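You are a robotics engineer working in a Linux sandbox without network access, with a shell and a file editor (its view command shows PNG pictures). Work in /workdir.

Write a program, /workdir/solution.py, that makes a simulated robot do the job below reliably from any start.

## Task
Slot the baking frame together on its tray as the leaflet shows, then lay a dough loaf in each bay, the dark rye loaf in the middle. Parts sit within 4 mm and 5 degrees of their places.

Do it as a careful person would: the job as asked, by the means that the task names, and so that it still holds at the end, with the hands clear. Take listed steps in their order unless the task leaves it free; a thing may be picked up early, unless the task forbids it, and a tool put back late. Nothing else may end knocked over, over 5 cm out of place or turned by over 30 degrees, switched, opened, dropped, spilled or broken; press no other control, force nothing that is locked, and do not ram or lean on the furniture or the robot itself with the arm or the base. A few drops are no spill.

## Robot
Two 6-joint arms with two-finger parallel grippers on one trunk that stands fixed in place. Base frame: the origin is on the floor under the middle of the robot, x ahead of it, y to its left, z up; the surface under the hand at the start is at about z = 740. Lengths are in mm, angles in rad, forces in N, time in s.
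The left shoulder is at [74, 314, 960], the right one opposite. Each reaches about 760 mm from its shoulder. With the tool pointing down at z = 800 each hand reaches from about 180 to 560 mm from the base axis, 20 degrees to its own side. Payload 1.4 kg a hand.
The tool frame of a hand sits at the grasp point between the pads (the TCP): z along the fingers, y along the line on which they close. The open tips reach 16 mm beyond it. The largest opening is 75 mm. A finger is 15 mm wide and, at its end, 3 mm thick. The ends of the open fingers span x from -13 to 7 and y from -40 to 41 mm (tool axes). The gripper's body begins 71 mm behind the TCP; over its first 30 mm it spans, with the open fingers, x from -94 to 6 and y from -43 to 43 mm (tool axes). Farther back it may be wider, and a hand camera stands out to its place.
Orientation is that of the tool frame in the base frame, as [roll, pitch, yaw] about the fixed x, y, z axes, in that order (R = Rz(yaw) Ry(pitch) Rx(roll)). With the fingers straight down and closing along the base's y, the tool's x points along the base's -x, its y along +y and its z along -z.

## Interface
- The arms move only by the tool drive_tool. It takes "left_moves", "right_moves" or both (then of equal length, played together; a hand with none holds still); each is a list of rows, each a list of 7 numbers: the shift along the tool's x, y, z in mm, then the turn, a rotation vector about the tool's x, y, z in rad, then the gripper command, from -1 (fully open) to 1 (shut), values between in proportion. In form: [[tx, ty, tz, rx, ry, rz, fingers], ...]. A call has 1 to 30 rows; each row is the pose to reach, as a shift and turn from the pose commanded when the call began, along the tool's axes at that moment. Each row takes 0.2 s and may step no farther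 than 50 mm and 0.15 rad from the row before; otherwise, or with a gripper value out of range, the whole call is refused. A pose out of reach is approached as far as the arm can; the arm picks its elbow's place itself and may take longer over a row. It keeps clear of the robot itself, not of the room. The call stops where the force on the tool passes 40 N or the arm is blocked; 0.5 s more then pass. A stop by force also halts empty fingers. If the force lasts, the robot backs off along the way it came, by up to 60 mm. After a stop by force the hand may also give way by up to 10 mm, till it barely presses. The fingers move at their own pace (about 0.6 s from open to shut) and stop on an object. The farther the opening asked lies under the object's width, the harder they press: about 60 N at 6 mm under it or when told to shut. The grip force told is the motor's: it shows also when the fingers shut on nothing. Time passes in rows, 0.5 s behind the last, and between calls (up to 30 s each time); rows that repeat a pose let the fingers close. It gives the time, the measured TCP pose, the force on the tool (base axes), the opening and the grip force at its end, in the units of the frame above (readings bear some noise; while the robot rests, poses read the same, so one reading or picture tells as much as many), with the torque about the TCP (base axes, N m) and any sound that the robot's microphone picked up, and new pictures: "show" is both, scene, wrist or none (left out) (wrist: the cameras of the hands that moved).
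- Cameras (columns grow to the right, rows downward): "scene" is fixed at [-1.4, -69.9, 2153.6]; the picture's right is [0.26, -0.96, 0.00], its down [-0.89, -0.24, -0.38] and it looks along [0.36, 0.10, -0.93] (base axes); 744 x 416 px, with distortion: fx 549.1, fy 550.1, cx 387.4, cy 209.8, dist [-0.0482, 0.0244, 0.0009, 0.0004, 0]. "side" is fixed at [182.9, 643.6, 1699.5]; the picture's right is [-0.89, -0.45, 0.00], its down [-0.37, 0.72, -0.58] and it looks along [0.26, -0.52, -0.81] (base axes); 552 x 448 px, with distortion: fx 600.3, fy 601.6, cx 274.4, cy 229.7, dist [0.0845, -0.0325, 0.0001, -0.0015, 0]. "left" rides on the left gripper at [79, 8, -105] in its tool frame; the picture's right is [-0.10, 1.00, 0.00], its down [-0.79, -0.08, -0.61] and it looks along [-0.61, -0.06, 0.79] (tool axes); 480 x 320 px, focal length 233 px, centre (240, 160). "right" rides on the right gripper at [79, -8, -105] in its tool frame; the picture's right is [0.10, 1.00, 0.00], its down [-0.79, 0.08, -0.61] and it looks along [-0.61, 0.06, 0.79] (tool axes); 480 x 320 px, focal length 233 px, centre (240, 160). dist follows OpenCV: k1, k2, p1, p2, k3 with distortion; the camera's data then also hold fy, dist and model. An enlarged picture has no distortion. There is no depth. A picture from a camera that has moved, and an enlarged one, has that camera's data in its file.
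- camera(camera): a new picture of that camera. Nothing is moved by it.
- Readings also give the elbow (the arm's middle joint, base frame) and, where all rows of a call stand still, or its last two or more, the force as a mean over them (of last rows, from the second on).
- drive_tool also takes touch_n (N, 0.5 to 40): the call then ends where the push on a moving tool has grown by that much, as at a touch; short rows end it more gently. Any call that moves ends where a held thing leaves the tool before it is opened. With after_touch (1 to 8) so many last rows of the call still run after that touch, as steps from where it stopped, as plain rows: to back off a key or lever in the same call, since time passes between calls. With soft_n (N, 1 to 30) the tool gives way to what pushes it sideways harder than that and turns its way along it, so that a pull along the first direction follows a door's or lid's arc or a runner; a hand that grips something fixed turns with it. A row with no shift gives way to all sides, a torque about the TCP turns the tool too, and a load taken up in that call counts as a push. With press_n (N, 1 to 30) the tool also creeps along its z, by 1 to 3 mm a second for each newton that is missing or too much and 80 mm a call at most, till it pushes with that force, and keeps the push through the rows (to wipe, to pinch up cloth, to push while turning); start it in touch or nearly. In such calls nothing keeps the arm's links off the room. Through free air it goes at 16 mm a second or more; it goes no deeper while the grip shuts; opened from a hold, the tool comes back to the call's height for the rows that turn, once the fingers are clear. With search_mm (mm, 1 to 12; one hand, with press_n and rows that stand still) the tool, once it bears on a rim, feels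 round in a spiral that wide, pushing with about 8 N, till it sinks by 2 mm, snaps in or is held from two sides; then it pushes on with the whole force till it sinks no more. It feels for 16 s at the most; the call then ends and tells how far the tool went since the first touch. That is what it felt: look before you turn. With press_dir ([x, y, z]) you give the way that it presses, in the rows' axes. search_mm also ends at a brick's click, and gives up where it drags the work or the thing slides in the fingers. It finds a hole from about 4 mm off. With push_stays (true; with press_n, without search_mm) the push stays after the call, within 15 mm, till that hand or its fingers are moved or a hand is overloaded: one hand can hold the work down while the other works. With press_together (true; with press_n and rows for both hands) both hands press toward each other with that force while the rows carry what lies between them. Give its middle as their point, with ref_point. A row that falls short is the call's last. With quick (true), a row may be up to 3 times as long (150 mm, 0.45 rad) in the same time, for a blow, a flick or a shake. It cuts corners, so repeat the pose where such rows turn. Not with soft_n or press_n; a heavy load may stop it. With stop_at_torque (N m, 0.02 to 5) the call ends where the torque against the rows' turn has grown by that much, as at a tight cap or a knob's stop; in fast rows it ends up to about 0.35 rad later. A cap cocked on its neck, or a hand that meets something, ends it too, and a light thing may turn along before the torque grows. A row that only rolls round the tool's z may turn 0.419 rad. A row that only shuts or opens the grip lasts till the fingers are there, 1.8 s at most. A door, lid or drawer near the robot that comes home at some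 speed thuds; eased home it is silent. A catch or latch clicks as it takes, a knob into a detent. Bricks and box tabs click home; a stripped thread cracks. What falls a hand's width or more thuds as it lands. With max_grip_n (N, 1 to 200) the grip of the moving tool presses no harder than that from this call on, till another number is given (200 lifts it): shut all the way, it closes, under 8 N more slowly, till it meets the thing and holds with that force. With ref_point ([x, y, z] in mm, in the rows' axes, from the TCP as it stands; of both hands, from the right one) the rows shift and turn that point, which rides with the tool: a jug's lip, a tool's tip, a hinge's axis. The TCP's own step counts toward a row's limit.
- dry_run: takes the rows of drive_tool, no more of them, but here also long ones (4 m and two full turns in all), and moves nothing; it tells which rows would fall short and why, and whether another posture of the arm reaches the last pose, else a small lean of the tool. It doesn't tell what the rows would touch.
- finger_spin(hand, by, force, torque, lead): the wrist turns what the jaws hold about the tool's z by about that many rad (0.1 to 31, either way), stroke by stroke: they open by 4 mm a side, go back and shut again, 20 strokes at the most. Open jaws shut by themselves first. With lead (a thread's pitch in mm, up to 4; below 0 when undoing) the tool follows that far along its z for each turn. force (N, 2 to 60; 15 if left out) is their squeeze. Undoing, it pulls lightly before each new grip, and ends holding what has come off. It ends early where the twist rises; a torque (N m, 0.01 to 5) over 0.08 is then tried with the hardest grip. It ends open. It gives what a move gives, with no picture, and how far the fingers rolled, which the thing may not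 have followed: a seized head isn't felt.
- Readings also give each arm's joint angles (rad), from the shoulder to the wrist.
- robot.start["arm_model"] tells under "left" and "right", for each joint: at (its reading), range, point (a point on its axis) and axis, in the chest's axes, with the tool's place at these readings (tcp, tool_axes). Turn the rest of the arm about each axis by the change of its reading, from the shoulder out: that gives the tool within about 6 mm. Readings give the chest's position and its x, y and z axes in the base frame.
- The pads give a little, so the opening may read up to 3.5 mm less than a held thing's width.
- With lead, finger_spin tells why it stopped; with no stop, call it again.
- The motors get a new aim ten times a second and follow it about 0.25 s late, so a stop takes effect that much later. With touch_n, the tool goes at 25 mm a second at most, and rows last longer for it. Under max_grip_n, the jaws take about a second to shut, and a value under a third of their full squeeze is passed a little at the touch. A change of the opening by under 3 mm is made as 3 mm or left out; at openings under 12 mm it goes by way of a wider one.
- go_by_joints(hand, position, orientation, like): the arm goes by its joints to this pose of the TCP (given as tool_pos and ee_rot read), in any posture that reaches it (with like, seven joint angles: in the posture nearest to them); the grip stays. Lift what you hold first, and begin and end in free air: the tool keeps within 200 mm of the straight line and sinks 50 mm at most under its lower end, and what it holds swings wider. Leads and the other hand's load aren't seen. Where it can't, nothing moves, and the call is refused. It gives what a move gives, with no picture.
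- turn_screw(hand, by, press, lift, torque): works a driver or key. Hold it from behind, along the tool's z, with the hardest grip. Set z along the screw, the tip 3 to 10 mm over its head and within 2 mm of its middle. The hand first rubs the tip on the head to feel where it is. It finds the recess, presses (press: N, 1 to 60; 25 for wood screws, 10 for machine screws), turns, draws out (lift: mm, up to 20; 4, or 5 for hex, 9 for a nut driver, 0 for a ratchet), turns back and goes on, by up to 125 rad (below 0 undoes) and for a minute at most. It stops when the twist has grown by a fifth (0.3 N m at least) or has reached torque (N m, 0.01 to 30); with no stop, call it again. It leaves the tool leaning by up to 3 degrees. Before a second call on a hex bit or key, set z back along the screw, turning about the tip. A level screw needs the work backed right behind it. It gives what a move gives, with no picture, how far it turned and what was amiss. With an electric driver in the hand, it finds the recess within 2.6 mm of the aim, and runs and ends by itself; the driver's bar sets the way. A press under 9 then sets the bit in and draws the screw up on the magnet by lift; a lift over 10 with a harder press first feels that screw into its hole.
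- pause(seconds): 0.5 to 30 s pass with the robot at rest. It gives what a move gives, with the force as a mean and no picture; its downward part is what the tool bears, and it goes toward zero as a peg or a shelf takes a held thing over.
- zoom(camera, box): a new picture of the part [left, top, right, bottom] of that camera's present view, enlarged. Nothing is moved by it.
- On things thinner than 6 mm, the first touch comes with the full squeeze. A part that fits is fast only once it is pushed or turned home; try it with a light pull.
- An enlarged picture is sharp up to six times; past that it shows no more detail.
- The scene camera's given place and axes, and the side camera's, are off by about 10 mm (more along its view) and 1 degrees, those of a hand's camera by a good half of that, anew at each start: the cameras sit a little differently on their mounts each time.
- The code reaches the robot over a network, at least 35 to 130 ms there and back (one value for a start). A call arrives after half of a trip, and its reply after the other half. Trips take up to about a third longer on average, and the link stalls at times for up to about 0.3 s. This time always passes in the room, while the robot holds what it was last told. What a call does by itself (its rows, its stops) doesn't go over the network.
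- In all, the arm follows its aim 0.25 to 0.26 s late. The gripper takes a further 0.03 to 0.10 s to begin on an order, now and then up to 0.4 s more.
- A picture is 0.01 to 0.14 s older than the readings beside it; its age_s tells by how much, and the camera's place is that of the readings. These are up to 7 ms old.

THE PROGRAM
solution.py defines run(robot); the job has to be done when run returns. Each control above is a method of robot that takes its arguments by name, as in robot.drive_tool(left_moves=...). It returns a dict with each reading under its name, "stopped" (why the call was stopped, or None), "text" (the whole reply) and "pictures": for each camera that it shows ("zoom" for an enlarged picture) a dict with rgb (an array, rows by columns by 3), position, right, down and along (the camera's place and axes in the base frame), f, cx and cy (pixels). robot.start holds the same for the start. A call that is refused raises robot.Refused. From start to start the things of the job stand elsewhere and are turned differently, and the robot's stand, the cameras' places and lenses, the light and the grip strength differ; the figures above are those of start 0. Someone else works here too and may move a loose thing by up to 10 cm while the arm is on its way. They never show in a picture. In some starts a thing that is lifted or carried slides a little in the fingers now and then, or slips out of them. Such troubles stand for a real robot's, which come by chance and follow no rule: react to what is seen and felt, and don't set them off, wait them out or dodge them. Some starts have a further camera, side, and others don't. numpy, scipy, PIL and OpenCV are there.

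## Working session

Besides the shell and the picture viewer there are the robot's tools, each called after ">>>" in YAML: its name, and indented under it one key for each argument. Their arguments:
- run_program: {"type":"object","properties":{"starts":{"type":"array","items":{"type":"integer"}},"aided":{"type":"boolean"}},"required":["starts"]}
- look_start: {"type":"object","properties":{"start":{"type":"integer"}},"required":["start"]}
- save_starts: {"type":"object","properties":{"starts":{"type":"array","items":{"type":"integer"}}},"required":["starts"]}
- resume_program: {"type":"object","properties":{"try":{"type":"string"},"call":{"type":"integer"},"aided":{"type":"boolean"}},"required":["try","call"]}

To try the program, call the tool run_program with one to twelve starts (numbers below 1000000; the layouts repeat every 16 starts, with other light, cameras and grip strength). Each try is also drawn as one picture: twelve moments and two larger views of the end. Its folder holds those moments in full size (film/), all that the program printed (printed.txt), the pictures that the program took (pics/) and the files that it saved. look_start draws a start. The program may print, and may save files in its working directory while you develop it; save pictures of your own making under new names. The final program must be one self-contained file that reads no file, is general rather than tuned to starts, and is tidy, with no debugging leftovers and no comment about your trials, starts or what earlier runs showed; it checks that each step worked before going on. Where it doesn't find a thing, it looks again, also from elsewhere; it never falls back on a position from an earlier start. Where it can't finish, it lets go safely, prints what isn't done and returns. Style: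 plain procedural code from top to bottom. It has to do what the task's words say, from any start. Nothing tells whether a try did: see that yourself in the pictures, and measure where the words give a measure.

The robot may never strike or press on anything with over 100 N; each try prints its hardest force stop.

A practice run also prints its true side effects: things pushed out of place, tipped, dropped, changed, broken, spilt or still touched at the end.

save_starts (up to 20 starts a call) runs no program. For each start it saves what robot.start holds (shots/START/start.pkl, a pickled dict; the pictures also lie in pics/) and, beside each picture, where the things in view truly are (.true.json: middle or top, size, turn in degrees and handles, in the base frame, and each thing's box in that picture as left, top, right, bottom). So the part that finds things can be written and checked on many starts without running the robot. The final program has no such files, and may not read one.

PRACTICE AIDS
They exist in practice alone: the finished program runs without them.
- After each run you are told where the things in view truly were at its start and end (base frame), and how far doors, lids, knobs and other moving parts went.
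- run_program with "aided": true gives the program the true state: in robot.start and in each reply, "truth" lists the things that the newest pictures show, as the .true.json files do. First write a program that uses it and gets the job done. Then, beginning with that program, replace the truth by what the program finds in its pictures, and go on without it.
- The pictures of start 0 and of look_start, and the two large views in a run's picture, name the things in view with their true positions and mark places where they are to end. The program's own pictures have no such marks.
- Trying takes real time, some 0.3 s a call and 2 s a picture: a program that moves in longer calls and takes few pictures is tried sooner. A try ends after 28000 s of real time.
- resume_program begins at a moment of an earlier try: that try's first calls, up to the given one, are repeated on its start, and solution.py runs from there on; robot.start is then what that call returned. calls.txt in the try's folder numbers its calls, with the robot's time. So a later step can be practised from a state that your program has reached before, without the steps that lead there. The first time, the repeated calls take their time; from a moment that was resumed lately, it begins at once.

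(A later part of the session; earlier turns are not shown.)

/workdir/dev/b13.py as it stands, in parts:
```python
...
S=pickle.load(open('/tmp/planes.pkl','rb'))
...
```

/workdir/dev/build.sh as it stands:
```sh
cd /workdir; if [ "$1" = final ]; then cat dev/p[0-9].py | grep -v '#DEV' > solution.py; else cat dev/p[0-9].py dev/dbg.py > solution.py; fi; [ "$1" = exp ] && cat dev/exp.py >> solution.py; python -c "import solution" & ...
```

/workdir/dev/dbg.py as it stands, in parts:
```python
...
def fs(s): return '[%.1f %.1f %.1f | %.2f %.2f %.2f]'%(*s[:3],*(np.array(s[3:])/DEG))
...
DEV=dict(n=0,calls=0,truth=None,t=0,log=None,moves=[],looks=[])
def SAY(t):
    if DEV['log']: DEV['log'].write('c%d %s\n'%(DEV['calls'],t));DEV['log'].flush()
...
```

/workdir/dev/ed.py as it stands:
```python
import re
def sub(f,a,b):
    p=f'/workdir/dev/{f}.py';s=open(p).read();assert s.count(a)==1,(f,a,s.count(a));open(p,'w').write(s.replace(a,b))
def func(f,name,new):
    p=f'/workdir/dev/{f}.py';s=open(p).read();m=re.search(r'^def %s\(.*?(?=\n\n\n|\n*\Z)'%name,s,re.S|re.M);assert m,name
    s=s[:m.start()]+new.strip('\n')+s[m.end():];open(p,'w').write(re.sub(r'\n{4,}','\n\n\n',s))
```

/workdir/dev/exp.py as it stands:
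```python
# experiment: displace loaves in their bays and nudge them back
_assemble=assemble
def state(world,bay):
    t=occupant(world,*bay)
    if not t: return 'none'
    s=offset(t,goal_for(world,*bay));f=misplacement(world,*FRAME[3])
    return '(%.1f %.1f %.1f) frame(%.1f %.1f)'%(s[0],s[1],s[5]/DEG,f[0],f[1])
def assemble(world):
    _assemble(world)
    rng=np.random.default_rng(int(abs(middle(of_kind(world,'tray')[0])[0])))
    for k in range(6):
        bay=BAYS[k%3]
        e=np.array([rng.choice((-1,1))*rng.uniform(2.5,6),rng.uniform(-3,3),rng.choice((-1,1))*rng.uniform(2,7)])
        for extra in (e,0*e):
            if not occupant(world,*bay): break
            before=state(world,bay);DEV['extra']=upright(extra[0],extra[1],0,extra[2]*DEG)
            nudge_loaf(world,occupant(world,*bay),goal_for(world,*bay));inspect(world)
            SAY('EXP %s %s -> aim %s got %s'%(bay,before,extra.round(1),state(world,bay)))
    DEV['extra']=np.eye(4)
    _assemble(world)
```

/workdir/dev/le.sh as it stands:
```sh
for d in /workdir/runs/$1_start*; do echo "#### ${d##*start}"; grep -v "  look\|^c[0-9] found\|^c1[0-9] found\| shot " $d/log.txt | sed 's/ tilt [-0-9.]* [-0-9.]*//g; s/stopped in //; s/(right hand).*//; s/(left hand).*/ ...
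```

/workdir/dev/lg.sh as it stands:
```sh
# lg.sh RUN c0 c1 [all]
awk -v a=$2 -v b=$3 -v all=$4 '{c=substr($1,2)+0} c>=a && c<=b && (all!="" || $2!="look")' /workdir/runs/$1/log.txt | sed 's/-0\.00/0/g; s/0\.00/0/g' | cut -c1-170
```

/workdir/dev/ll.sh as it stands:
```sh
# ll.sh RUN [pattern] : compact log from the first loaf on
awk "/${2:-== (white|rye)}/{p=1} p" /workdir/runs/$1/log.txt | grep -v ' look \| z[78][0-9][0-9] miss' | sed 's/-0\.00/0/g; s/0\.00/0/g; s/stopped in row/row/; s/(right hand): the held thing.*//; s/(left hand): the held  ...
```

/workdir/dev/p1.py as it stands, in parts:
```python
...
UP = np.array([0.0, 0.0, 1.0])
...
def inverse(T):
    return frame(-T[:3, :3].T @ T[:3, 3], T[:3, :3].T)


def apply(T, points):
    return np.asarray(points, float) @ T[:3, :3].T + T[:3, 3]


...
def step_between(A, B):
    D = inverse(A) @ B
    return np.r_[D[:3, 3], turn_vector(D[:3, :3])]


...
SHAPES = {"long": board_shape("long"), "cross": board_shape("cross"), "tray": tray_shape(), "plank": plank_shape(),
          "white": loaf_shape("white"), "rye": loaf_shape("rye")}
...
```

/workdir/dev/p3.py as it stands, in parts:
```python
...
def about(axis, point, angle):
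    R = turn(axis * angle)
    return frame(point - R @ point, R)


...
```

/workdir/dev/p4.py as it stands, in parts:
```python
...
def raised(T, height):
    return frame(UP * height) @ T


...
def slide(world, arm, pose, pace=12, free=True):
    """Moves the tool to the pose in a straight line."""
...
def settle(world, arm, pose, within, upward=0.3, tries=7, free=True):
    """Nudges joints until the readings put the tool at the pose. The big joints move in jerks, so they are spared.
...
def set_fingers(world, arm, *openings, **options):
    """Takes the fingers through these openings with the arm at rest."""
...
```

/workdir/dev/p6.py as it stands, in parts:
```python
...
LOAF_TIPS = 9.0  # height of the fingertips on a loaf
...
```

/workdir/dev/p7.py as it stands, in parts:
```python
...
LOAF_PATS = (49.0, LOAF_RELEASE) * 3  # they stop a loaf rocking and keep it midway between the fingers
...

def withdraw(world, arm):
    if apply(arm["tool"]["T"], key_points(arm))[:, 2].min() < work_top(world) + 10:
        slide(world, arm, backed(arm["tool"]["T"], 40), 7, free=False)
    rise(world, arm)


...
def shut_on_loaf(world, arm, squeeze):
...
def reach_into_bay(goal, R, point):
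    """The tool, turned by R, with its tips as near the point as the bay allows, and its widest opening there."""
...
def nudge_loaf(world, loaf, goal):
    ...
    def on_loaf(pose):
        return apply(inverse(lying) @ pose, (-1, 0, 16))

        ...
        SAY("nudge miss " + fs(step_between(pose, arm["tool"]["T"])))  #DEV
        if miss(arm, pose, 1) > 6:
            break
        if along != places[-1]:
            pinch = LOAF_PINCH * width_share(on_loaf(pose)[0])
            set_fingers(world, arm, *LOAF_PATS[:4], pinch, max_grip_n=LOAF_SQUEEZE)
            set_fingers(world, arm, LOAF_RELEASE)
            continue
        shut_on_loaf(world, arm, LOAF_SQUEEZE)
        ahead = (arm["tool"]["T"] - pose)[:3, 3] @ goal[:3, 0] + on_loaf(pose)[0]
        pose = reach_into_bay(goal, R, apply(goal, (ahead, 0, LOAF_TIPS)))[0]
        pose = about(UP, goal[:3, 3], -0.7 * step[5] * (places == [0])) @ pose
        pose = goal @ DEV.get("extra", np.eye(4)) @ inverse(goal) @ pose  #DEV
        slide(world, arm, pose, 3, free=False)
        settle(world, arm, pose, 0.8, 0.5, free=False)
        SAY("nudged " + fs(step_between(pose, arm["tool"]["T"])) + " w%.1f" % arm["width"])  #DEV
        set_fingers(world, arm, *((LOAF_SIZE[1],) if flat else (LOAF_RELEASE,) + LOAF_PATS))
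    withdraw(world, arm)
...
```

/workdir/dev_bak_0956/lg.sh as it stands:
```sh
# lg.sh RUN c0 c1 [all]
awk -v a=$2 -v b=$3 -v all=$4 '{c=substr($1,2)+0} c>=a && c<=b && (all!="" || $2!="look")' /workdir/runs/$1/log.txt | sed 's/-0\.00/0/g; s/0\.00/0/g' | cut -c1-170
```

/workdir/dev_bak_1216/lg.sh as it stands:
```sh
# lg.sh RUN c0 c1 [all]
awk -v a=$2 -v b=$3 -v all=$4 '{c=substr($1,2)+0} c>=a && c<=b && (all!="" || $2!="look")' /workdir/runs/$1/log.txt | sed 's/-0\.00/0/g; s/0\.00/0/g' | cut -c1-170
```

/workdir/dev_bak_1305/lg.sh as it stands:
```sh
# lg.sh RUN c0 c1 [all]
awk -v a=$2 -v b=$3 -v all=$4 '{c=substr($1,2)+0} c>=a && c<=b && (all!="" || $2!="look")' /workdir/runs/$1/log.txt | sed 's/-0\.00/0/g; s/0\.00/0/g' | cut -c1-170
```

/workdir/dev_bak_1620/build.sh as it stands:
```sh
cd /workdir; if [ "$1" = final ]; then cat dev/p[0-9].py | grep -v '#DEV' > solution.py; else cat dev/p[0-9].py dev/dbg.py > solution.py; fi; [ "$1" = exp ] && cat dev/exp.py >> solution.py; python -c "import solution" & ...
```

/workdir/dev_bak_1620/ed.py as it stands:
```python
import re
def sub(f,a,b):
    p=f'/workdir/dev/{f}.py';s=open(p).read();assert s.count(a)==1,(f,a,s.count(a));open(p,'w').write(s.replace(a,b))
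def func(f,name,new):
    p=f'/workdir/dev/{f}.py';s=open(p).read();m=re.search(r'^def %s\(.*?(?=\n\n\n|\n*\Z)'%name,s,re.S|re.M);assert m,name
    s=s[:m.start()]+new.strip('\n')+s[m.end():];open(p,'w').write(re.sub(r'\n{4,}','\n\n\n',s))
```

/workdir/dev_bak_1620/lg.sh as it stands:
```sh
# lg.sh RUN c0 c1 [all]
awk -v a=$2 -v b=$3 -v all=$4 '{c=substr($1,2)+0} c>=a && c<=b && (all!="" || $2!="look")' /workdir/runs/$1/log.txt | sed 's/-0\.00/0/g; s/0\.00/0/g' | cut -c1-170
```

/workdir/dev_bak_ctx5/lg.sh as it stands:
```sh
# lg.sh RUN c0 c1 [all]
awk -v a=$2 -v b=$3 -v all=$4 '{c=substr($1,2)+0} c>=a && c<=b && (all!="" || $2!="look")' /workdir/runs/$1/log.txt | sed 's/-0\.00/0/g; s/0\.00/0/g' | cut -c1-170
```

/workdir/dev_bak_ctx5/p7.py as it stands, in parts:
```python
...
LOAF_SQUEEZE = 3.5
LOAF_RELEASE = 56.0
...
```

```bash
cd /workdir; for s in 1018 189 143; do echo "## $s"; awk '/== nudge/{p=1} p' runs/063_start$s/log.txt | grep "EXP\|== \|nudged\|shut \|tightened\|STOPPED\|regrip\|examined\|lost" | sed "s/^c\([0-9]*\) == nudge \([LR]\)[0-9]*(u[-0-9]* /\n\1 N\2 /; s/^c[0-9]* //; s/stopped in //; s/(right hand).*//; s/(left hand).*//; s/ [-0-9.]* | [-0-9.]* [-0-9.]* / /; s/EXP ('[a-z]*', /EXP /" | tr '\n' ';' | sed 's/;;/\n/g' | cut -c1-300; echo; done
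```

```text
## 1018
;509 NL t8)[-1.4 1.3 2.17];STOPPED row 4 ;shut 42.0 w41.5 f5.2;nudged [-1.1 -1.1 0.23] w40.7;examined white 89/103 (356.7 61.3 745.0) yaw 4.23 tilt -2.9 0.2;EXP 88.0) (-1.4 1.3 2.2) frame(-0.7 0.6) -> aim [-2.7  1.4  5.7] got (-4.6 1.9 3.3) frame(-0.7 1.9)
550 NL t8)[-4.6 1.9 3.32];STOPPED row 4 ;shut 42.0 w41.6 f6.0;nudged [-0.7 0.1 -0.07] w41.6;examined white 91/101 (353.5 63.6 745.4) yaw 1.30 tilt -3.6 0.5;EXP 88.0) (-4.6 1.9 3.3) frame(-0.7 1.9) -> aim [-0.  0.  0.] got (-1.3 -0.1 -0.1) frame(-0.5 1.9)
589 NL t8)[-0.6 -1.0 0.22];shut 42.0 w43.2 f3.1;STOPPED row 4 ;nudged [0.5 -1.4 0.24] w42.2;EXP 0.0) (-0.6 -1.0 0.2) frame(-0.5 1.9) -> aim [-2.9 -2.9  6.6] got (-0.8 -1.0 3.9) frame(-0.5 2.0)
619 NL t8)[-0.8 -1.0 3.91];shut 42.0 w42.2 f5.1;STOPPED row 4 ;nudged [-1.0 -0.8 -0.45] w41.8;EXP 0.0) (-0.8 -1.0 3.9) frame(-0.5 2.0) -> aim [-0. -0.  0.] got (-2.0 0.7 4.6) frame(-0.5 2.0)
656 NR t8)[-0.7 -0.6 0.39];STOPPED row 4 ;shut 42.0 w42.8 f1.5;STOPPED row 3 ;tightened 38.8 w38.8 f0.0;tightened 35.6 w34.8 f0.1;tightened 32.4 w30.8 f0.2;tightened 29.2 w29.9 f0.0;tightened 26.0 w26.9 f0.6;nudged [-5.3 3.1 -0.30] w26.9;EXP -88.0) (-0.7 -0.6 0.4) frame(-0.5 2.0) -> aim [ 3.  -0.1 -
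696 NR t8)[-2.1 -2.2 -0.21];STOPPED row 4 ;shut 42.0 w41.5 f6.0;nudged [-0.5 -0.2 0.23] w41.5;EXP -88.0) (-2.1 -2.2 -0.2) frame(-0.7 2.1) -> aim [ 0. -0. -0.] got (-1.8 0.3 0.6) frame(-0.8 1.9)
721 NL t8)[-1.3 -0.2 -0.23];shut 42.0 w44.8 f3.6;STOPPED row 5 ;nudged [-2.1 -1.0 -0.15] w40.7;EXP 88.0) (-1.3 -0.2 -0.2) frame(-0.8 1.9) -> aim [ 2.7 -0.2 -4.4] got (-1.7 0.6 -1.2) frame(-0.7 1.8)
753 NL t8)[-1.7 0.6 -1.20];STOPPED row 4 ;shut 42.0 w41.5 f5.3;nudged [-1.7 -0.9 0.06] w41.4;EXP 88.0) (-1.7 0.6 -1.2) frame(-0.7 1.8) -> aim [ 0. -0. -0.] got (-2.3 1.3 -0.2) frame(-0.6 1.9)
786 NL t8)[-3.2 0.6 3.78];shut 42.0 w42.2 f4.4;nudged [-0.6 0.8 -0.33] w42.2;EXP 0.0) (-3.2 0.6 3.8) frame(-0.6 1.9) -> aim [-2.6  2.6  2.3] got (-3.7 1.7 3.6) frame(-0.6 2.0)
819 NL t8)[-3.7 1.7 3.55];shut 42.0 w42.6 f6.3;nudged [0.2 0.6 -0.01] w42.6;EXP 0.0) (-3.7 1.7 3.6) frame(-0.6 2.0) -> aim [-0.  0.  0.] got (-2.7 -0.2 1.9) frame(-0.4 1.9)
856 NR t8)[-1.1 -0.2 0.47];STOPPED row 4 ;shut 42.0 w42.1 f0.1;tightened 38.8 w38.2 f0.5;tightened 35.6 w36.7 f0.2;tightened 32.4 w33.7 f0.2;tightened 29.2 w27.7 f0.2;tightened 26.0 w26.8 f0.1;nudged [-9.0 1.3 0.32] w26.6;examined white 101/103 (358.0 -110.3 743.6) yaw -178.56 tilt 2.4 -0.9;EXP -88.
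901 NR t8)[-3.6 -1.6 0.56];STOPPED row 4 ;shut 42.0 w41.6 f5.2;nudged [-2.4 1.0 -0.05] w40.8;EXP -88.0) (-3.6 -1.6 0.6) frame(-0.6 1.5) -> aim [ 0. -0.  0.] got (-4.3 -1.6 0.4) frame(-0.6 1.5)
944 NL t8)[-2.4 1.9 0.21];STOPPED row 4 ;shut 42.0 w41.0 f4.1;nudged [-1.3 -0.6 -0.30] w40.6
964 NR t8)[-4.3 -1.7 0.12];shut 42.0 w44.8 f3.8;STOPPED row 5 ;STOPPED row 2 ;nudged [-1.4 1.1 -0.03] w42.2
997 NL t8)[-3.5 1.3 0.00];STOPPED row 4 ;shut 42.0 w42.4 f3.6;nudged [-1.4 -1.0 0.60] w42.0
1019 NR t8)[-5.2 -2.7 0.54];shut 42.0 w42.2 f5.2;nudged [-1.0 0.0 -0.00] w42.2;examined white 99/102 (356.5 -112.9 744.0) yaw -178.74 tilt 0.3 -0.2
1062 NL t8)[-5.8 1.4 0.14];shut 42.0 w42.4 f2.7;STOPPED row 5 ;nudged [-1.0 -1.0 0.17] w42.0
1095 NL t8)[-6.1 1.8 -0.64];shut 42.0 w43.9 f2.8;STOPPED row 2 ;nudged [-9.3 -2.7 0.36] w42.2
1121 NL t8)[-7.2 1.3 -0.98];STOPPED row 4 ;shut 42.0 w41.6 f3.1;nudged [-1.7 -0.1 0.19] w41.2
1155 NL t8)[-7.2 2.0 0.08];STOPPED row 4 ;shut 42.0 w42.2 f0.1;tightened 38.8 w39.1 f2.4;tightened 35.6 w35.9 f4.6;STOPPED row 3 ;nudged [-5.5 -1.8 -0.04] w35.0
1189 NL t8)[-8.4 1.7 -0.30];STOPPED row 4 ;shut 42.0 w42.7 f0.0;STOPPED row 3 ;tightened 38.8 w38.3 f0.0;tightened 35.6 w34.3 f0.0;tightened 32.4 w33.4 f0.0;tightened 29.2 w29.4 f0.4;tightened 26.0 w26.4 f0.2;nudged [-8.2 -2.4 -0.01] w26.4
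1228 NL t8)[-9.1 2.6 0.51];STOPPED row 4 ;shut 42.0 w42.6 f0.2;STOPPED row 3 ;tightened 38.8 w39.2 f1.2;tightened 35.6 w35.0 f0.5;tightened 32.4 w31.2 f0.4;tightened 29.2 w30.2 f0.0;tightened 26.0 w26.3 f0.3;nudged [-6.4 -2.5 -0.05] w26.2;

## 189
;516 NR t8)[-4.5 -0.7 -0.47];shut 42.0 w42.0 f5.5;STOPPED row 1 ;nudged [-0.6 -0.6 -0.12] w42.0;examined white 123/132 (314.7 -186.6 744.6) yaw 0.49 tilt -1.2 -0.2
557 NR t8)[-0.0 -2.0 -0.66];STOPPED row 4 ;shut 42.0 w42.0 f5.1;nudged [0.4 0.4 -0.08] w42.0;EXP 88.0) (-0.0 -2.0 -0.7) frame(-0.0 0.4) -> aim [-3.8  0.4  2.1] got (-0.6 -1.6 -0.8) frame(-0.2 0.4)
586 NR t8)[-0.6 -1.6 -0.76];STOPPED row 4 ;shut 42.0 w42.0 f0.1;tightened 38.8 w38.4 f0.5;tightened 35.6 w34.4 f0.0;tightened 32.4 w33.6 f0.7;tightened 29.2 w29.6 f0.6;tightened 26.0 w26.4 f0.3;nudged [-1.6 2.7 0.09] w26.8;EXP 88.0) (-0.6 -1.6 -0.8) frame(-0.2 0.4) -> aim [-0.  0.  0.] got (-5.1 -4.
628 NR t8)[-1.8 -0.9 -3.41];STOPPED row 4 ;shut 42.0 w41.6 f6.1;nudged [-0.7 -0.9 -0.16] w41.6;examined white 102/106 (315.7 -5.6 744.3) yaw -178.74 tilt -0.0 -0.0;EXP 0.0) (-1.8 -0.9 -3.4) frame(-0.0 0.4) -> aim [ 3.4 -2.9  5. ] got (-1.5 -0.4 -2.3) frame(-0.3 -0.2)
670 NR t8)[-1.5 -0.4 -2.30];shut 42.0 w43.6 f3.0;nudged [-0.1 -0.1 0.38] w43.6;EXP 0.0) (-1.5 -0.4 -2.3) frame(-0.3 -0.2) -> aim [ 0. -0.  0.] got (-1.0 0.6 0.6) frame(-0.3 -0.4)
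696 NR t8)[-0.0 2.0 -1.11];STOPPED row 4 ;shut 42.0 w41.6 f5.4;nudged [1.9 -1.4 -0.03] w42.0;EXP -88.0) (-0.0 2.0 -1.1) frame(-0.3 -0.4) -> aim [-6.  -2.1  3.7] got (-0.1 1.0 -0.2) frame(-0.3 -0.6)
730 NR t8)[-0.1 1.0 -0.22];STOPPED row 4 ;shut 42.0 w41.6 f0.2;tightened 38.8 w38.8 f1.3;tightened 35.6 w38.4 f2.4;tightened 32.4 w38.4 f1.6;tightened 29.2 w34.4 f4.3;STOPPED row 1 ;nudged [-2.3 0.4 0.28] w30.4;examined white 124/130 (323.8 -184.5 743.8) yaw 1.62 tilt -2.2 -0.1;EXP -88.0) (-0.1 1.0 
778 NR t8)[-5.4 -3.5 -0.68];STOPPED row 17 ;STOPPED row 16 ;STOPPED row 4 ;shut 42.0 w42.0 f3.9;nudged [-2.6 1.7 0.29] w41.6;EXP 88.0) (-5.4 -3.5 -0.7) frame(-0.3 -0.8) -> aim [ 3.6  1.9 -3.6] got (-9.2 -0.9 -0.9) frame(-2.7 -0.2)
839 NR t8)[-9.2 -0.9 -0.93];STOPPED row 4 ;shut 42.0 w41.2 f5.2;nudged [-0.3 -0.7 0.14] w41.2;EXP 88.0) (-9.2 -0.9 -0.9) frame(-2.7 -0.2) -> aim [ 0.  0. -0.] got (-1.6 0.5 -0.9) frame(-1.4 -0.1)
868 NR t8)[2.1 -0.1 5.83];shut 42.0 w42.8 f4.9;nudged [-0.5 -0.7 0.07] w42.8;examined rye 94/96 (309.8 -99.7 743.1) yaw 178.98 tilt 1.1 -0.4;examined white 100/103 (311.6 -10.4 743.8) yaw -179.70 tilt -0.0 -0.2;EXP 0.0) (2.1 -0.1 5.8) frame(-1.4 -0.1) -> aim [ 4.   2.3 -4.3] got (2.3 1.5 -2.1) frame
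919 NR t8)[2.3 1.5 -2.11];STOPPED row 4 ;shut 42.0 w41.6 f5.7;nudged [1.0 -0.4 -0.20] w41.6;EXP 0.0) (2.3 1.5 -2.1) frame(-1.7 1.3) -> aim [ 0.  0. -0.] got (2.7 0.1 -1.6) frame(-1.7 1.8)
952 NR t8)[-9.1 -1.9 0.51];STOPPED row 4 ;shut 42.0 w42.0 f0.5;tightened 38.8 w39.2 f5.2;nudged [0.5 0.0 0.11] w39.2;lost white 0.46 23/42;examined white 112/125 (310.0 -187.1 740.0) yaw 4.34 tilt -7.4 1.4;EXP -88.0) (-9.1 -1.9 0.5) frame(-1.7 1.8) -> aim [ 4.2 -1.2  2.5] got (3.2 0.8 3.7) frame(-1.
994 NR t8)[3.2 0.8 3.72];shut 42.0 w42.4 f1.5;STOPPED row 3 ;tightened 38.8 w38.0 f6.3;nudged [1.0 -0.3 -0.19] w38.0;EXP -88.0) (3.2 0.8 3.7) frame(-1.6 1.5) -> aim [ 0. -0.  0.] got (2.8 1.2 3.1) frame(-1.9 1.4)
1044 NR t8)[2.8 1.4 2.76];STOPPED row 4 ;shut 42.0 w41.6 f2.0;STOPPED row 2 ;tightened 38.8 w37.6 f5.9;STOPPED row 2 ;nudged [-2.4 -0.0 -0.24] w39.2
1084 NR t8)[2.1 0.9 1.46];shut 42.0 w42.4 f3.4;STOPPED row 2 ;STOPPED row 2 ;nudged [1.1 -0.0 -1.12] w42.0;

## 143
;651 NR t8)[3.1 -0.3 -1.07];STOPPED row 4 ;shut 42.0 w42.2 f1.5;STOPPED row 2 ;tightened 38.8 w38.8 f0.1;tightened 35.6 w35.0 f0.0;tightened 32.4 w30.8 f0.1;tightened 29.2 w27.7 f0.5;tightened 26.0 w27.0 f0.0;nudged [-0.7 4.8 -0.36] w27.0
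680 NR t8)[-1.2 1.8 -0.15];shut 42.0 w43.7 f6.5;STOPPED row 5 ;nudged [-1.7 1.3 -0.42] w42.6
725 NR t8)[2.2 -2.4 -0.37];shut 42.0 w42.9 f0.0;tightened 38.8 w39.9 f0.1;tightened 35.6 w36.5 f0.1;tightened 32.4 w33.4 f0.3;tightened 29.2 w27.7 f0.1;tightened 26.0 w24.7 f0.2;nudged [-3.6 2.2 -0.42] w24.7;EXP 88.0) (2.2 -2.4 -0.4) frame(-1.1 1.4) -> aim [ 4.  -2.3 -6.6] got (0.8 -1.1 -0.1) frame(
774 NR t8)[0.8 -1.1 -0.08];shut 42.0 w42.6 f2.2;STOPPED row 3 ;tightened 38.8 w38.4 f4.0;nudged [-2.1 2.7 -0.05] w38.0;EXP 88.0) (0.8 -1.1 -0.1) frame(-1.0 -1.1) -> aim [ 0. -0. -0.] got (-0.8 -2.7 0.2) frame(-0.9 -0.8)
822 NR t8)[-1.5 0.6 0.79];STOPPED row 4 ;shut 42.0 w42.2 f7.4;nudged [-4.9 1.0 0.37] w41.0;EXP 0.0) (-1.5 0.6 0.8) frame(-0.9 -0.8) -> aim [ 5.9 -1.   4.7] got (-1.1 0.1 -0.1) frame(-1.0 -0.4)
862 NR t8)[-1.1 0.1 -0.15];STOPPED row 4 ;shut 42.0 w42.2 f5.7;STOPPED row 3 ;nudged [-0.3 0.3 0.10] w41.4;EXP 0.0) (-1.1 0.1 -0.1) frame(-1.0 -0.4) -> aim [ 0. -0.  0.] got (-0.4 -1.0 0.8) frame(-1.3 -0.7)
898 NR t8)[1.1 3.1 -0.49];STOPPED row 16 ;STOPPED row 4 ;shut 42.0 w41.8 f5.0;nudged [0.1 0.4 -0.27] w41.4;EXP -88.0) (1.1 3.1 -0.5) frame(-1.3 -0.7) -> aim [-5.5  0.9 -6.8] got (-1.3 -1.2 -2.5) frame(-1.2 -0.1)
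964 NR t8)[-1.3 -1.2 -2.53];shut 42.0 w42.2 f4.0;nudged [-0.5 -0.9 0.21] w42.2;EXP -88.0) (-1.3 -1.2 -2.5) frame(-1.2 -0.1) -> aim [-0.  0. -0.] got (-3.6 0.4 -2.9) frame(-1.7 -0.2)
1003 NR t8)[-1.5 -3.8 0.42];STOPPED row 16 ;STOPPED row 4 ;shut 42.0 w41.4 f5.7;nudged [0.4 1.3 -0.04] w41.0;EXP 88.0) (-1.5 -3.8 0.4) frame(-1.7 -0.2) -> aim [-4.3  1.8  3.6] got (-2.9 -0.7 2.5) frame(-1.8 0.7)
1079 NR t8)[-2.9 -0.7 2.51];shut 42.0 w42.6 f4.5;nudged [1.1 -1.6 -0.08] w42.6;EXP 88.0) (-2.9 -0.7 2.5) frame(-1.8 0.7) -> aim [-0.  0.  0.] got (-2.5 0.6 4.1) frame(-1.8 1.0)
1122 NR t8)[1.1 -2.8 3.61];STOPPED row 16 ;STOPPED row 16 ;shut 42.0 w45.6 f5.1;STOPPED row 8 ;STOPPED row 2 ;nudged [4.8 -1.0 3.57] w41.8;EXP 0.0) (1.1 -2.8 3.6) frame(-1.8 1.0) -> aim [-4.5 -2.6  6.2] got (0.0 -0.5 2.9) frame(-2.8 2.4)
1185 NR t8)[0.0 -0.5 2.93];shut 42.0 w43.7 f3.1;STOPPED row 9 ;STOPPED row 2 ;nudged [-0.8 1.1 0.13] w42.2;EXP 0.0) (0.0 -0.5 2.9) frame(-2.8 2.4) -> aim [-0. -0.  0.] got (-0.3 -0.3 1.8) frame(-3.0 1.9)
1227 NR t8)[-5.0 -1.5 -1.00];STOPPED row 4 ;shut 42.0 w41.8 f4.6;nudged [-2.2 0.7 0.39] w41.0;EXP -88.0) (-5.0 -1.5 -1.0) frame(-3.0 1.9) -> aim [ 4.3 -0.2  5.9] got (-4.3 -3.4 2.4) frame(-3.0 1.9)
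1270 NR t8)[-4.3 -3.4 2.39];STOPPED row 16 ;STOPPED row 4 ;shut 42.0 w41.8 f5.2;nudged [-0.9 -1.2 -0.18] w41.8;EXP -88.0) (-4.3 -3.4 2.4) frame(-3.0 1.9) -> aim [ 0. -0.  0.] got (-4.7 0.4 3.6) frame(-2.9 2.8);== drag L2(u40 t8)[-3.3 2.5 -0.37]
1444 NR t8)[-2.5 3.0 2.36];STOPPED row 16 ;shut 42.0 w43.7 f3.5;STOPPED row 5 ;STOPPED row 4 ;nudged [-2.2 0.6 0.22] w41.4
1499 NR t8)[-2.1 0.4 3.02];STOPPED row 4 ;shut 42.0 w42.2 f3.4;nudged [-0.9 0.8 0.16] w41.4
1520 NR t8)[-4.3 -1.9 -0.49];STOPPED row 4 ;shut 42.0 w41.8 f4.2;nudged [-2.0 0.7 0.46] w41.0
1559 NR t8)[-3.4 -1.4 0.18];STOPPED row 4 ;shut 42.0 w42.2 f2.5;nudged [-0.9 1.7 0.09] w41.8
1600 NR t8)[-3.1 -2.4 -0.01];shut 42.0 w42.2 f1.7;STOPPED row 3 ;tightened 38.8 w39.1 f0.1;tightened 35.6 w36.5 f0.0;tightened 32.4 w32.3 f0.1;tightened 29.2 w27.7 f0.6;tightened 26.0 w24.7 f0.3;nudged [-2.7 3.1 -0.21] w24.7
1628 NR t8)[-4.6 -1.9 0.35];shut 42.0 w42.6 f3.6;nudged [-2.7 1.1 -0.18] w42.2
1670 NR t8)[-3.9 -2.8 -0.26];STOPPED row 4 ;shut 42.0 w41.8 f3.5;nudged [-1.6 1.2 -0.35] w41.4
1694 NR t8)[-4.1 -0.5 1.23];STOPPED row 4 ;shut 42.0 w42.9 f0.9;tightened 38.8 w40.3 f5.2;nudged [-0.3 -0.7 0.25] w40.3;examined white 142/146 (407.4 -204.5 743.0) yaw 162.40 tilt -0.9 0.2
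1744 NR t8)[-4.5 -2.6 0.14];STOPPED row 4 ;shut 42.0 w42.6 f0.0;STOPPED row 3 ;tightened 38.8 w39.1 f0.9;STOPPED row 3 ;tightened 35.6 w36.9 f0.9;tightened 32.4 w31.9 f0.3;tightened 29.2 w28.9 f0.5;tightened 26.0 w25.1 f0.1;nudged [-4.3 3.1 0.20] w25.1
1775 NR t8)[0.8 1.6 0.11];STOPPED row 4 ;shut 42.0 w41.4 f4.3;nudged [0.6 -0.1 -0.04] w41.4;== drag R4(u20 t-0)[-2.2 2.7 0.56];
```

```bash
cd /workdir; grep -n "def loaf_shape" -B2 -A22 dev/p1.py; python - <<'E'
import sys;sys.path.insert(0,'/workdir')
import solution as S,numpy as np
h=S.SHAPES['white']['hull']
for z in np.unique(h[:,2].round(1)):
    p=h[abs(h[:,2]-z)<.06];print(z,p[:,0].max().round(1),p[:,1].max().round(1),end=' | ')
E
```

```text
164-
165-
166:def loaf_shape(colour, p=2.5, q=2.3, belly=14.8):
167-    """A rounded loaf along x, with its origin under its middle; it is widest at the height of its belly."""
168-    around, up = np.meshgrid(np.arange(48) * np.pi / 24, np.linspace(-1.4, 1.4, 21))
169-    rays = np.stack([np.cos(around) * np.cos(up), np.sin(around) * np.cos(up), np.sin(up)], -1).reshape(-1, 3)
170-    x, y, z = abs(rays.T)
171-    x, y, z = rays.T / ((x ** p + y ** p) ** (q / p) + z ** q) ** (1 / q)
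172-    length, width, height = LOAF_SIZE
173-    hull = np.stack([x * length / 2, y * width / 2, np.maximum(belly + z * np.where(z > 0, height - belly, 20), 0)], 1)
174-    core = box((-34, 34), (-17, 17), (7, 29))
175-    return dict(hull=hull, blocks=core[None], colour=colour, size=np.array(LOAF_SIZE), trust=0.35, rough=1.3)
176-
177-
178-def outline_samples(line, eye, spacing=3.0):
179-    """Edge samples along a line that shows as an outline from the eye, with the thing on its left."""
180-    way = np.r_[0, np.cumsum(np.linalg.norm(np.cross(np.diff(line, axis=0), unit(eye - line[1:])), axis=1))]
181-    stops = np.arange(spacing / 2, way[-1] - 1, spacing)
182-    points, before, after = (np.stack([np.interp(stops + d, way, c) for c in line.T], 1) for d in (0, -1, 1))
183-    sight = unit(eye - points)
184-    outward = unit(np.cross(after - before, sight))
185-    return np.stack([points, np.cross(sight, outward), unit(outward + sight), unit(outward - sight)], 1)
186-
187-
188-def hull_outline(hull, eye):
0.0 34.3 18.3 | 0.8 32.4 17.3 | 0.9 35.1 18.7 | 1.0 37.1 19.8 | 1.2 38.4 20.5 | 1.3 39.3 20.9 | 3.2 36.0 19.2 | 3.3 39.0 20.8 | 3.5 41.1 21.9 | 3.6 42.4 22.6 | 3.7 43.1 23.0 | 3.8 43.3 23.1 | 5.9 38.7 20.6 | 6.0 41.8 22.3 | 6.1 44.0 23.5 | 6.3 45.3 24.2 | 6.4 46.1 24.6 | 8.8 40.5 21.6 | 8.9 43.7 23.3 | 9.0 45.9 24.5 | 9.1 47.8 25.5 | 9.2 48.0 25.6 | 11.8 44.7 23.8 | 11.9 48.2 25.7 | 12.0 48.9 26.1 | 14.8 49.2 26.2 | 18.0 48.9 26.1 | 18.1 48.8 26.0 | 18.2 46.9 25.0 | 18.3 41.4 22.1 | 21.3 48.0 25.6 | 21.4 47.2 25.2 | 21.5 45.9 24.5 | 21.6 43.7 23.3 | 21.7 40.5 21.6 | 24.4 46.1 24.6 | 24.5 46.1 24.6 | 24.6 45.3 24.2 | 24.8 44.0 23.5 | 24.9 41.8 22.3 | 25.0 38.7 20.6 | 27.5 43.3 23.1 | 27.7 42.4 22.6 | 27.8 41.1 21.9 | 28.0 39.0 20.8 | 28.1 36.0 19.2 | 30.3 39.3 20.9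 | 30.5 38.4 20.5 | 30.6 37.1 19.8 | 30.8 35.1 18.7 | 30.9 32.4 17.3 | 32.7 34.3 18.3 | 32.8 34.1 18.2 | 32.9 33.4 17.8 | 33.0 32.2 17.2 | 33.1 30.4 16.2 | 33.2 28.0 14.9 | 34.7 28.5 15.2 | 34.8 27.7 14.8 | 34.9 26.6 14.2 | 35.0 25.0 13.3 | 35.1 20.5 10.9 | 36.1 22.1 11.8 | 36.2 21.9 11.7 | 36.3 20.5 10.9 | 36.4 17.7 9.4 | 37.1 15.3 8.2 | 37.2 14.2 7.6 | 37.6 8.4 4.5 | 37.7 7.8 4.1 | 
```

```bash
cd /workdir && cat > /tmp/e5.py <<'E'
exec(open('/workdir/dev/ed.py').read())
s=open('/workdir/dev/p7.py').read()
a=s.index('        shut_on_loaf(world, arm, LOAF_SQUEEZE)\n        ahead');b=s.index('    withdraw(world, arm)\n\n\ndef follow_work')
s=s[:a]+'''        if flat:
            set_fingers(world, arm, *LOAF_PATS[:4], 49.5, max_grip_n=LOAF_SQUEEZE)
            slide(world, arm, raised(pose, -8), 3, free=False)
            settle(world, arm, raised(pose, -8), 1.0, 0.6, 3, free=False)
            SAY("sunk " + fs(step_between(raised(pose, -8), arm["tool"]["T"])) + " w%.1f f%.1f" % (arm["width"], arm["squeeze"]))  #DEV
        set_fingers(world, arm, 45.0 if flat else 38.0, max_grip_n=LOAF_SQUEEZE)
        SAY("shut w%.1f f%.1f" % (arm["width"], arm["squeeze"]))  #DEV
        ahead = (arm["tool"]["T"] - pose)[:3, 3] @ goal[:3, 0] + on_loaf(pose)[0]
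        pose = raised(reach_into_bay(goal, R, apply(goal, (ahead, 0, LOAF_TIPS)))[0], -7 * flat)
        pose = about(UP, goal[:3, 3], -0.7 * step[5] * (places == [0])) @ pose
        pose = goal @ DEV.get("extra", np.eye(4)) @ inverse(goal) @ pose  #DEV
        slide(world, arm, pose, 3, free=False)
        settle(world, arm, pose, 0.8, 0.5, free=False)
        SAY("nudged " + fs(step_between(pose, arm["tool"]["T"])) + " w%.1f f%.1f" % (arm["width"], arm["squeeze"]))  #DEV
        if flat:
            set_fingers(world, arm, 50.0)
            slide(world, arm, raised(arm["tool"]["T"], 9), 3, free=False)
        set_fingers(world, arm, *((LOAF_RELEASE,) + LOAF_PATS * (not flat)))
'''+s[b:]
open('/workdir/dev/p7.py','w').write(s)
E
python /tmp/e5.py && sed -i 's/for k in range(6)/for k in range(4)/; s/^    _assemble(world)$/    _assemble(world)/' dev/exp.py && python - <<'E'
s=open('/workdir/dev/exp.py').read()
s=s.replace("    DEV['extra']=np.eye(4)\n    _assemble(world)\n","    DEV['extra']=np.eye(4)\n")
open('/workdir/dev/exp.py','w').write(s)
E
sh dev/build.sh exp
```

```text
2478 solution.py
```

>>> run_program:
  starts: [1018,143,1008]
  aided: true

```text
start 1018: the program ran to its end; ended at 1681 s after 874 calls; force stops 0; side effects: none; picture: runs/064_start1018/film.png
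truly, at the start (base frame, mm): frame baking tray middle [369.0, -30.0, 748.0], turned -88.0 degrees; long frame side middle [499.0, -71.0, 767.0], turned -90.0 degrees; long frame side middle [539.0, -8.0, 767.0], turned -86.0 degrees; frame cross board middle [426.0, 176.0, 767.0], turned -1.0 degrees; frame cross board middle [383.0, 236.0, 767.0], turned -2.0 degrees; frame cross board middle [316.0, 285.0, 767.0], turned 2.0 degrees; frame cross board middle [398.0, 368.0, 767.0], turned 19.0 degrees; rye dough loaf middle [286.0, -309.0, 771.0], turned 141.0 degrees; white dough loaf middle [419.0, -330.0, 771.0], turned 13.0 degrees; white dough loaf middle [482.0, -445.0, 771.0], turned 102.0 degrees; floured loaf board middle [398.0, -379.0, 746.0], turned -88.0 degrees; baking frame leaflet middle [713.0, -117.0, 873.0], turned -103.0 degrees
truly, at the end (base frame, mm): frame baking tray middle [370.0, -30.0, 748.0], turned -88.0 degrees; long frame side middle [435.0, -31.0, 771.0], turned -88.0 degrees; long frame side middle [308.0, -36.0, 771.0], turned -88.0 degrees; frame cross board middle [377.0, -165.0, 772.0], turned 2.0 degrees; frame cross board middle [370.0, 11.0, 771.0], turned 2.0 degrees; frame cross board middle [373.0, -77.0, 771.0], turned 2.0 degrees; frame cross board middle [365.0, 98.0, 771.0], turned 2.0 degrees; rye dough loaf middle [374.0, -34.0, 763.0], turned -176.0 degrees; white dough loaf middle [364.0, 54.0, 763.0], turned 1.0 degrees; white dough loaf middle [374.0, -121.0, 763.0], turned -178.0 degrees; floured loaf board middle [398.0, -379.0, 746.0], turned -88.0 degrees
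Not in place: the long side +64 mm from the tray's middle; the cross board -132 mm from the tray's middle; the rye loaf +0 mm from the tray's middle.
calls 874 real 1354

start 143: the program ran to its end; ended at 259 s after 139 calls; force stops 0; side effects: none; picture: runs/064_start143/film.png
truly, at the start (base frame, mm): frame baking tray middle [430.0, -109.0, 748.0], turned 73.0 degrees; long frame side middle [597.0, -112.0, 767.0], turned -90.0 degrees; long frame side middle [649.0, -72.0, 767.0], turned -94.0 degrees; frame cross board middle [508.0, 132.0, 767.0], turned 3.0 degrees; frame cross board middle [495.0, 188.0, 767.0], turned -9.0 degrees; frame cross board middle [511.0, 250.0, 767.0], turned -7.0 degrees; frame cross board middle [512.0, 322.0, 767.0], turned 7.0 degrees; rye dough loaf middle [314.0, -384.0, 759.0], turned -92.0 degrees; white dough loaf middle [577.0, -395.0, 771.0], turned 114.0 degrees; white dough loaf middle [691.0, -371.0, 759.0], turned 166.0 degrees; floured loaf board middle [508.0, -417.0, 746.0], turned -82.0 degrees
truly, at the end (base frame, mm): frame baking tray middle [430.0, -109.0, 748.0], turned 73.0 degrees; long frame side middle [490.0, -127.0, 771.0], turned -107.0 degrees; long frame side middle [710.0, -84.0, 746.0], turned -94.0 degrees; frame cross board middle [508.0, 132.0, 767.0], turned 3.0 degrees; frame cross board middle [495.0, 188.0, 767.0], turned -9.0 degrees; frame cross board middle [511.0, 250.0, 767.0], turned -7.0 degrees; frame cross board middle [512.0, 322.0, 767.0], turned 7.0 degrees; rye dough loaf middle [314.0, -384.0, 759.0], turned -92.0 degrees; white dough loaf middle [577.0, -395.0, 771.0], turned 114.0 degrees; white dough loaf middle [691.0, -371.0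, 759.0], turned 166.0 degrees; floured loaf board middle [508.0, -417.0, 746.0], turned -82.0 degrees
Not in place: the long side +64 mm from the tray's middle; the cross board -132 mm from the tray's middle; the cross board -44 mm from the tray's middle; the cross board +44 mm from the tray's middle; the cross board +132 mm from the tray's middle; the white loaf +88 mm from the tray's middle; the rye loaf +0 mm from the tray's middle; the white loaf -88 mm from the tray's middle.
calls 139 real 228

start 1008: the program ran to its end; ended at 1685 s after 924 calls; force stops 0; side effects: frame loaf0 broken; picture: runs/064_start1008/film.png
truly, at the start (base frame, mm): frame baking tray middle [451.0, 9.0, 748.0], turned -95.0 degrees; long frame side middle [605.0, 34.0, 767.0], turned -92.0 degrees; long frame side middle [651.0, 73.0, 767.0], turned -88.0 degrees; frame cross board middle [465.0, 236.0, 767.0], turned 2.0 degrees; frame cross board middle [426.0, 304.0, 767.0], turned 0.0 degrees; frame cross board middle [476.0, 346.0, 767.0], turned 4.0 degrees; frame cross board middle [486.0, 422.0, 767.0], turned 18.0 degrees; rye dough loaf middle [386.0, -242.0, 771.0], turned -83.0 degrees; white dough loaf middle [543.0, -290.0, 771.0], turned 139.0 degrees; white dough loaf middle [703.0, -278.0, 759.0], turned 150.0 degrees; floured loaf board middle [515.0, -283.0, 746.0], turned -86.0 degrees
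truly, at the end (base frame, mm): frame baking tray middle [451.0, 9.0, 748.0], turned -95.0 degrees; long frame side middle [515.0, 5.0, 771.0], turned -95.0 degrees; long frame side middle [388.0, 15.0, 771.0], turned -95.0 degrees; frame cross board middle [440.0, -122.0, 771.0], turned -5.0 degrees; frame cross board middle [448.0, -34.0, 771.0], turned -5.0 degrees; frame cross board middle [456.0, 54.0, 772.0], turned -5.0 degrees; frame cross board middle [463.0, 141.0, 772.0], turned -5.0 degrees; rye dough loaf middle [449.0, 9.0, 763.0], turned -6.0 degrees; white dough loaf middle [454.0, 98.0, 763.0], turned -180.0 degrees; white dough loaf middle [441.0, -78.0, 763.0], turned 177.0 degrees
The frame is together and the loaves are in their bays.
calls 924 real 1399
```

```bash
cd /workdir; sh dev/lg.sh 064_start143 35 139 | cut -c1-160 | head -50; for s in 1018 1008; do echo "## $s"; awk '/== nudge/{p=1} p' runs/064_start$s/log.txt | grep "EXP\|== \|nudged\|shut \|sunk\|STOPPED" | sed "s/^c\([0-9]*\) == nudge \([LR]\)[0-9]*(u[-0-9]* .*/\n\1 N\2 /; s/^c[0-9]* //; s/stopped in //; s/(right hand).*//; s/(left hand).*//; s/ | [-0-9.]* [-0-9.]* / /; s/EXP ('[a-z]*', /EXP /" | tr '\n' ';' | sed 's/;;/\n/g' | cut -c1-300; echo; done
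```

```text
c36 == long -63.5 R4(u-0 t16 l-12)
c44 grip miss 1.6
c50 in hand [1.3 -0.4 0.1 | -0.11 -0.08 0.15] w11.8 f50.9
c55 z767 miss 1.0 [0.5 -0.0 2.0 | -0.19 -0.08 -0.19]
c62 z748 miss 1.3 [1.1 -0.2 1.0 | -0.07 -0.14 0.19]
c70 z748 miss 1.2 [-0.6 -1.0 1.2 | -0.29 0.26 -0.04]
c76 left at [-0.8 -1.8 0.0 | 0 0 0.24]
c76 == long -63.5 R0(u-0 t-0)
c84 grip miss 1.1
c90 in hand [0.3 -0.1 -0.6 | 0.16 0.19 0.05] w11.8 f50.9
c95 z767 miss 1.5 [1.1 -0.7 1.8 | 0.15 -0.23 0.02]
c103 z746 miss 0.9 [0.6 0.0 -1.5 | 0.06 -0.30 0.09]
c109 left at [0.5 -0.2 -0.0 | 0 0 0.21]
c109 == long 63.5 R8(u20 t16 l-24)
c118 grip miss 1.8
c120 STOPPED stopped in row 12 (right hand): the held thing left the tool; the commanded
c120 DROPPED width 0.0
c121 SEARCH
c128 found long 0.89 0.95 (690.1 -95.6 746.4) yaw 84.93 tilt 0.0 57.3
c138 examined long 666/688 (690.5 -96.3 745.1) yaw 84.90 tilt -0.1 57.3
c139 FINAL l(0.5 -0.0 0.2) l(inf inf inf) c(inf inf inf) c(inf inf inf) c(inf inf inf) c(inf inf inf) w(inf inf inf) r(inf inf inf) w(inf inf inf)
## 1018
;546 NL ;sunk [-1.0 -0.8 -3.0 -0.00] w49.4 f0.6;STOPPED row 3 ;shut w44.2 f5.8;nudged [1.3 0.2 -0.5 0.24] w44.2 f5.4;EXP 88.0) (0.4 -0.0 -0.4) frame(-1.6 1.1) -> aim [-2.7  1.4  5.7] got (-0.8 -0.2 2.9) frame(-1.5 2.9)
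585 NL ;sunk [-0.8 0.2 -1.5 -0.06] w49.1 f1.7;shut w47.8 f1.5;nudged [-0.9 0.3 0.3 0.01] w47.8 f2.8;EXP 88.0) (-0.8 -0.2 2.9) frame(-1.5 2.9) -> aim [-0.  0.  0.] got (-0.6 -3.0 0.6) frame(-1.6 3.3)
631 NL ;STOPPED row 16 ;STOPPED row 16 ;sunk [-0.3 -0.2 -3.1 0.08] w49.6 f0.6;STOPPED row 3 ;shut w44.8 f4.6;nudged [1.1 -1.2 -1.6 -0.16] w44.8 f4.2;EXP 0.0) (-0.6 -4.2 0.4) frame(-1.6 3.3) -> aim [-2.9 -2.9  6.6] got (-1.7 -1.1 5.3) frame(-1.3 3.9)
693 NL ;sunk [-0.7 0.3 -4.3 0.08] w49.0 f2.1;STOPPED row 3 ;shut w44.2 f4.2;nudged [-2.4 0.1 -2.5 0.19] w44.2 f4.3;EXP 0.0) (-1.7 -1.1 5.3) frame(-1.3 3.9) -> aim [-0. -0.  0.] got (-2.7 0.2 4.2) frame(-1.6 3.4)
735 NR ;sunk [-1.9 -0.3 -2.9 0.17] w49.9 f1.9;STOPPED row 3 ;shut w44.8 f4.3;nudged [-0.7 0.8 -1.0 -0.10] w44.8 f4.6;EXP -88.0) (-0.4 -1.3 -0.5) frame(-1.6 3.4) -> aim [ 3.  -0.1 -3.5] got (0.5 -0.6 -2.8) frame(-1.5 3.3)
773 NR ;sunk [1.0 -0.0 -0.2 -0.20] w49.2 f0.4;shut w45.7 f3.6;nudged [-0.4 -0.3 -0.4 0.21] w45.6 f3.6;EXP -88.0) (0.5 -0.6 -2.8) frame(-1.5 3.3) -> aim [ 0. -0. -0.] got (-1.0 -0.8 -1.1) frame(-1.7 3.8)
809 NL ;sunk [-0.3 0.6 -1.7 -0.01] w48.6 f1.6;STOPPED row 2 ;shut w44.9 f0.0;nudged [-0.3 -0.3 -1.0 -0.21] w45.2 f1.8;EXP 88.0) (-0.6 -2.8 0.5) frame(-1.7 3.8) -> aim [ 2.7 -0.2 -4.4] got (0.3 -0.4 -1.5) frame(-1.3 2.6)
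842 NL ;sunk [0.0 -0.7 -0.8 0.24] w49.0 f0.4;STOPPED row 3 ;shut w44.8 f2.6;nudged [0.4 -0.0 0.2 0.05] w44.8 f2.5;EXP 88.0) (0.3 -0.4 -1.5) frame(-1.3 2.6) -> aim [ 0. -0. -0.] got (1.3 -0.5 -1.6) frame(-1.5 3.0);

## 1008
;577 NL ;sunk [-0.0 0.1 -2.6 -0.14] w49.2 f0.6;STOPPED row 3 ;shut w45.5 f0.4;STOPPED row 2 ;nudged [0.1 -0.2 -0.7 -0.89] w44.9 f0.1;EXP 88.0) (1.6 -0.3 -0.6) frame(-0.9 1.1) -> aim [ 2.9 -0.4 -4.1] got (0.9 0.2 -2.4) frame(-0.9 1.0)
617 NL ;sunk [1.6 0.0 -2.2 0.08] w50.2 f0.2;shut w43.9 f2.6;nudged [-0.0 0.2 -0.9 0.19] w43.9 f3.3;EXP 88.0) (0.9 0.2 -2.4) frame(-0.9 1.0) -> aim [ 0. -0. -0.] got (-0.2 -1.1 -1.9) frame(-0.8 1.1)
653 NL ;sunk [-0.9 1.0 -2.5 -0.13] w49.5 f0.5;STOPPED row 3 ;shut w45.5 f0.6;nudged [-2.1 -1.1 -1.5 0.00] w45.2 f0.8;EXP 0.0) (1.4 -1.1 1.1) frame(-0.8 1.1) -> aim [ 5.2 -2.  -5. ] got (0.8 -0.3 -0.1) frame(-0.9 1.0)
698 NL ;sunk [-0.5 0.1 -0.5 -0.06] w48.2 f0.1;STOPPED row 3 ;shut w45.5 f2.4;nudged [-0.1 -0.1 -1.5 0.04] w45.2 f0.6;EXP 0.0) (0.8 -0.3 -0.1) frame(-0.9 1.0) -> aim [ 0. -0. -0.] got (1.1 -2.6 0.4) frame(-1.2 1.8)
743 NR ;sunk [-1.4 0.5 -3.4 0.15] w49.5 f0.7;shut w45.5 f2.3;nudged [-0.9 -0.5 -1.1 -0.09] w45.5 f3.5;EXP -88.0) (-0.6 -0.6 -0.6) frame(-1.2 1.8) -> aim [ 4.  -1.3  5.9] got (3.5 -0.7 5.0) frame(-1.0 0.5)
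798 NR ;sunk [-1.3 0.2 -3.7 0.05] w49.2 f1.9;STOPPED row 3 ;shut w44.6 f4.5;nudged [1.8 0.4 -1.7 -0.25] w44.6 f4.9;EXP -88.0) (3.5 -0.7 5.0) frame(-1.0 0.5) -> aim [ 0. -0.  0.] got (2.1 -0.2 3.0) frame(-0.8 -0.8)
843 NL ;sunk [-1.3 0.0 -1.7 -0.16] w50.2 f0.2;shut w44.6 f2.4;nudged [-0.9 0.5 -0.5 -0.22] w44.6 f2.2;EXP 88.0) (-1.0 0.6 -1.3) frame(-0.8 -0.8) -> aim [ 5.  -0.2  6.9] got (-0.7 0.3 -0.4) frame(-0.9 -0.5)
886 NL ;sunk [-0.2 -0.7 -1.1 0.02] w49.5 f0.1;STOPPED row 3 ;shut w44.2 f2.8;nudged [-0.0 0.4 0.2 0.22] w44.2 f2.9;EXP 88.0) (-0.7 0.3 -0.4) frame(-0.9 -0.5) -> aim [ 0. -0.  0.] got (0.2 0.1 0.5) frame(-0.9 -0.4);
```

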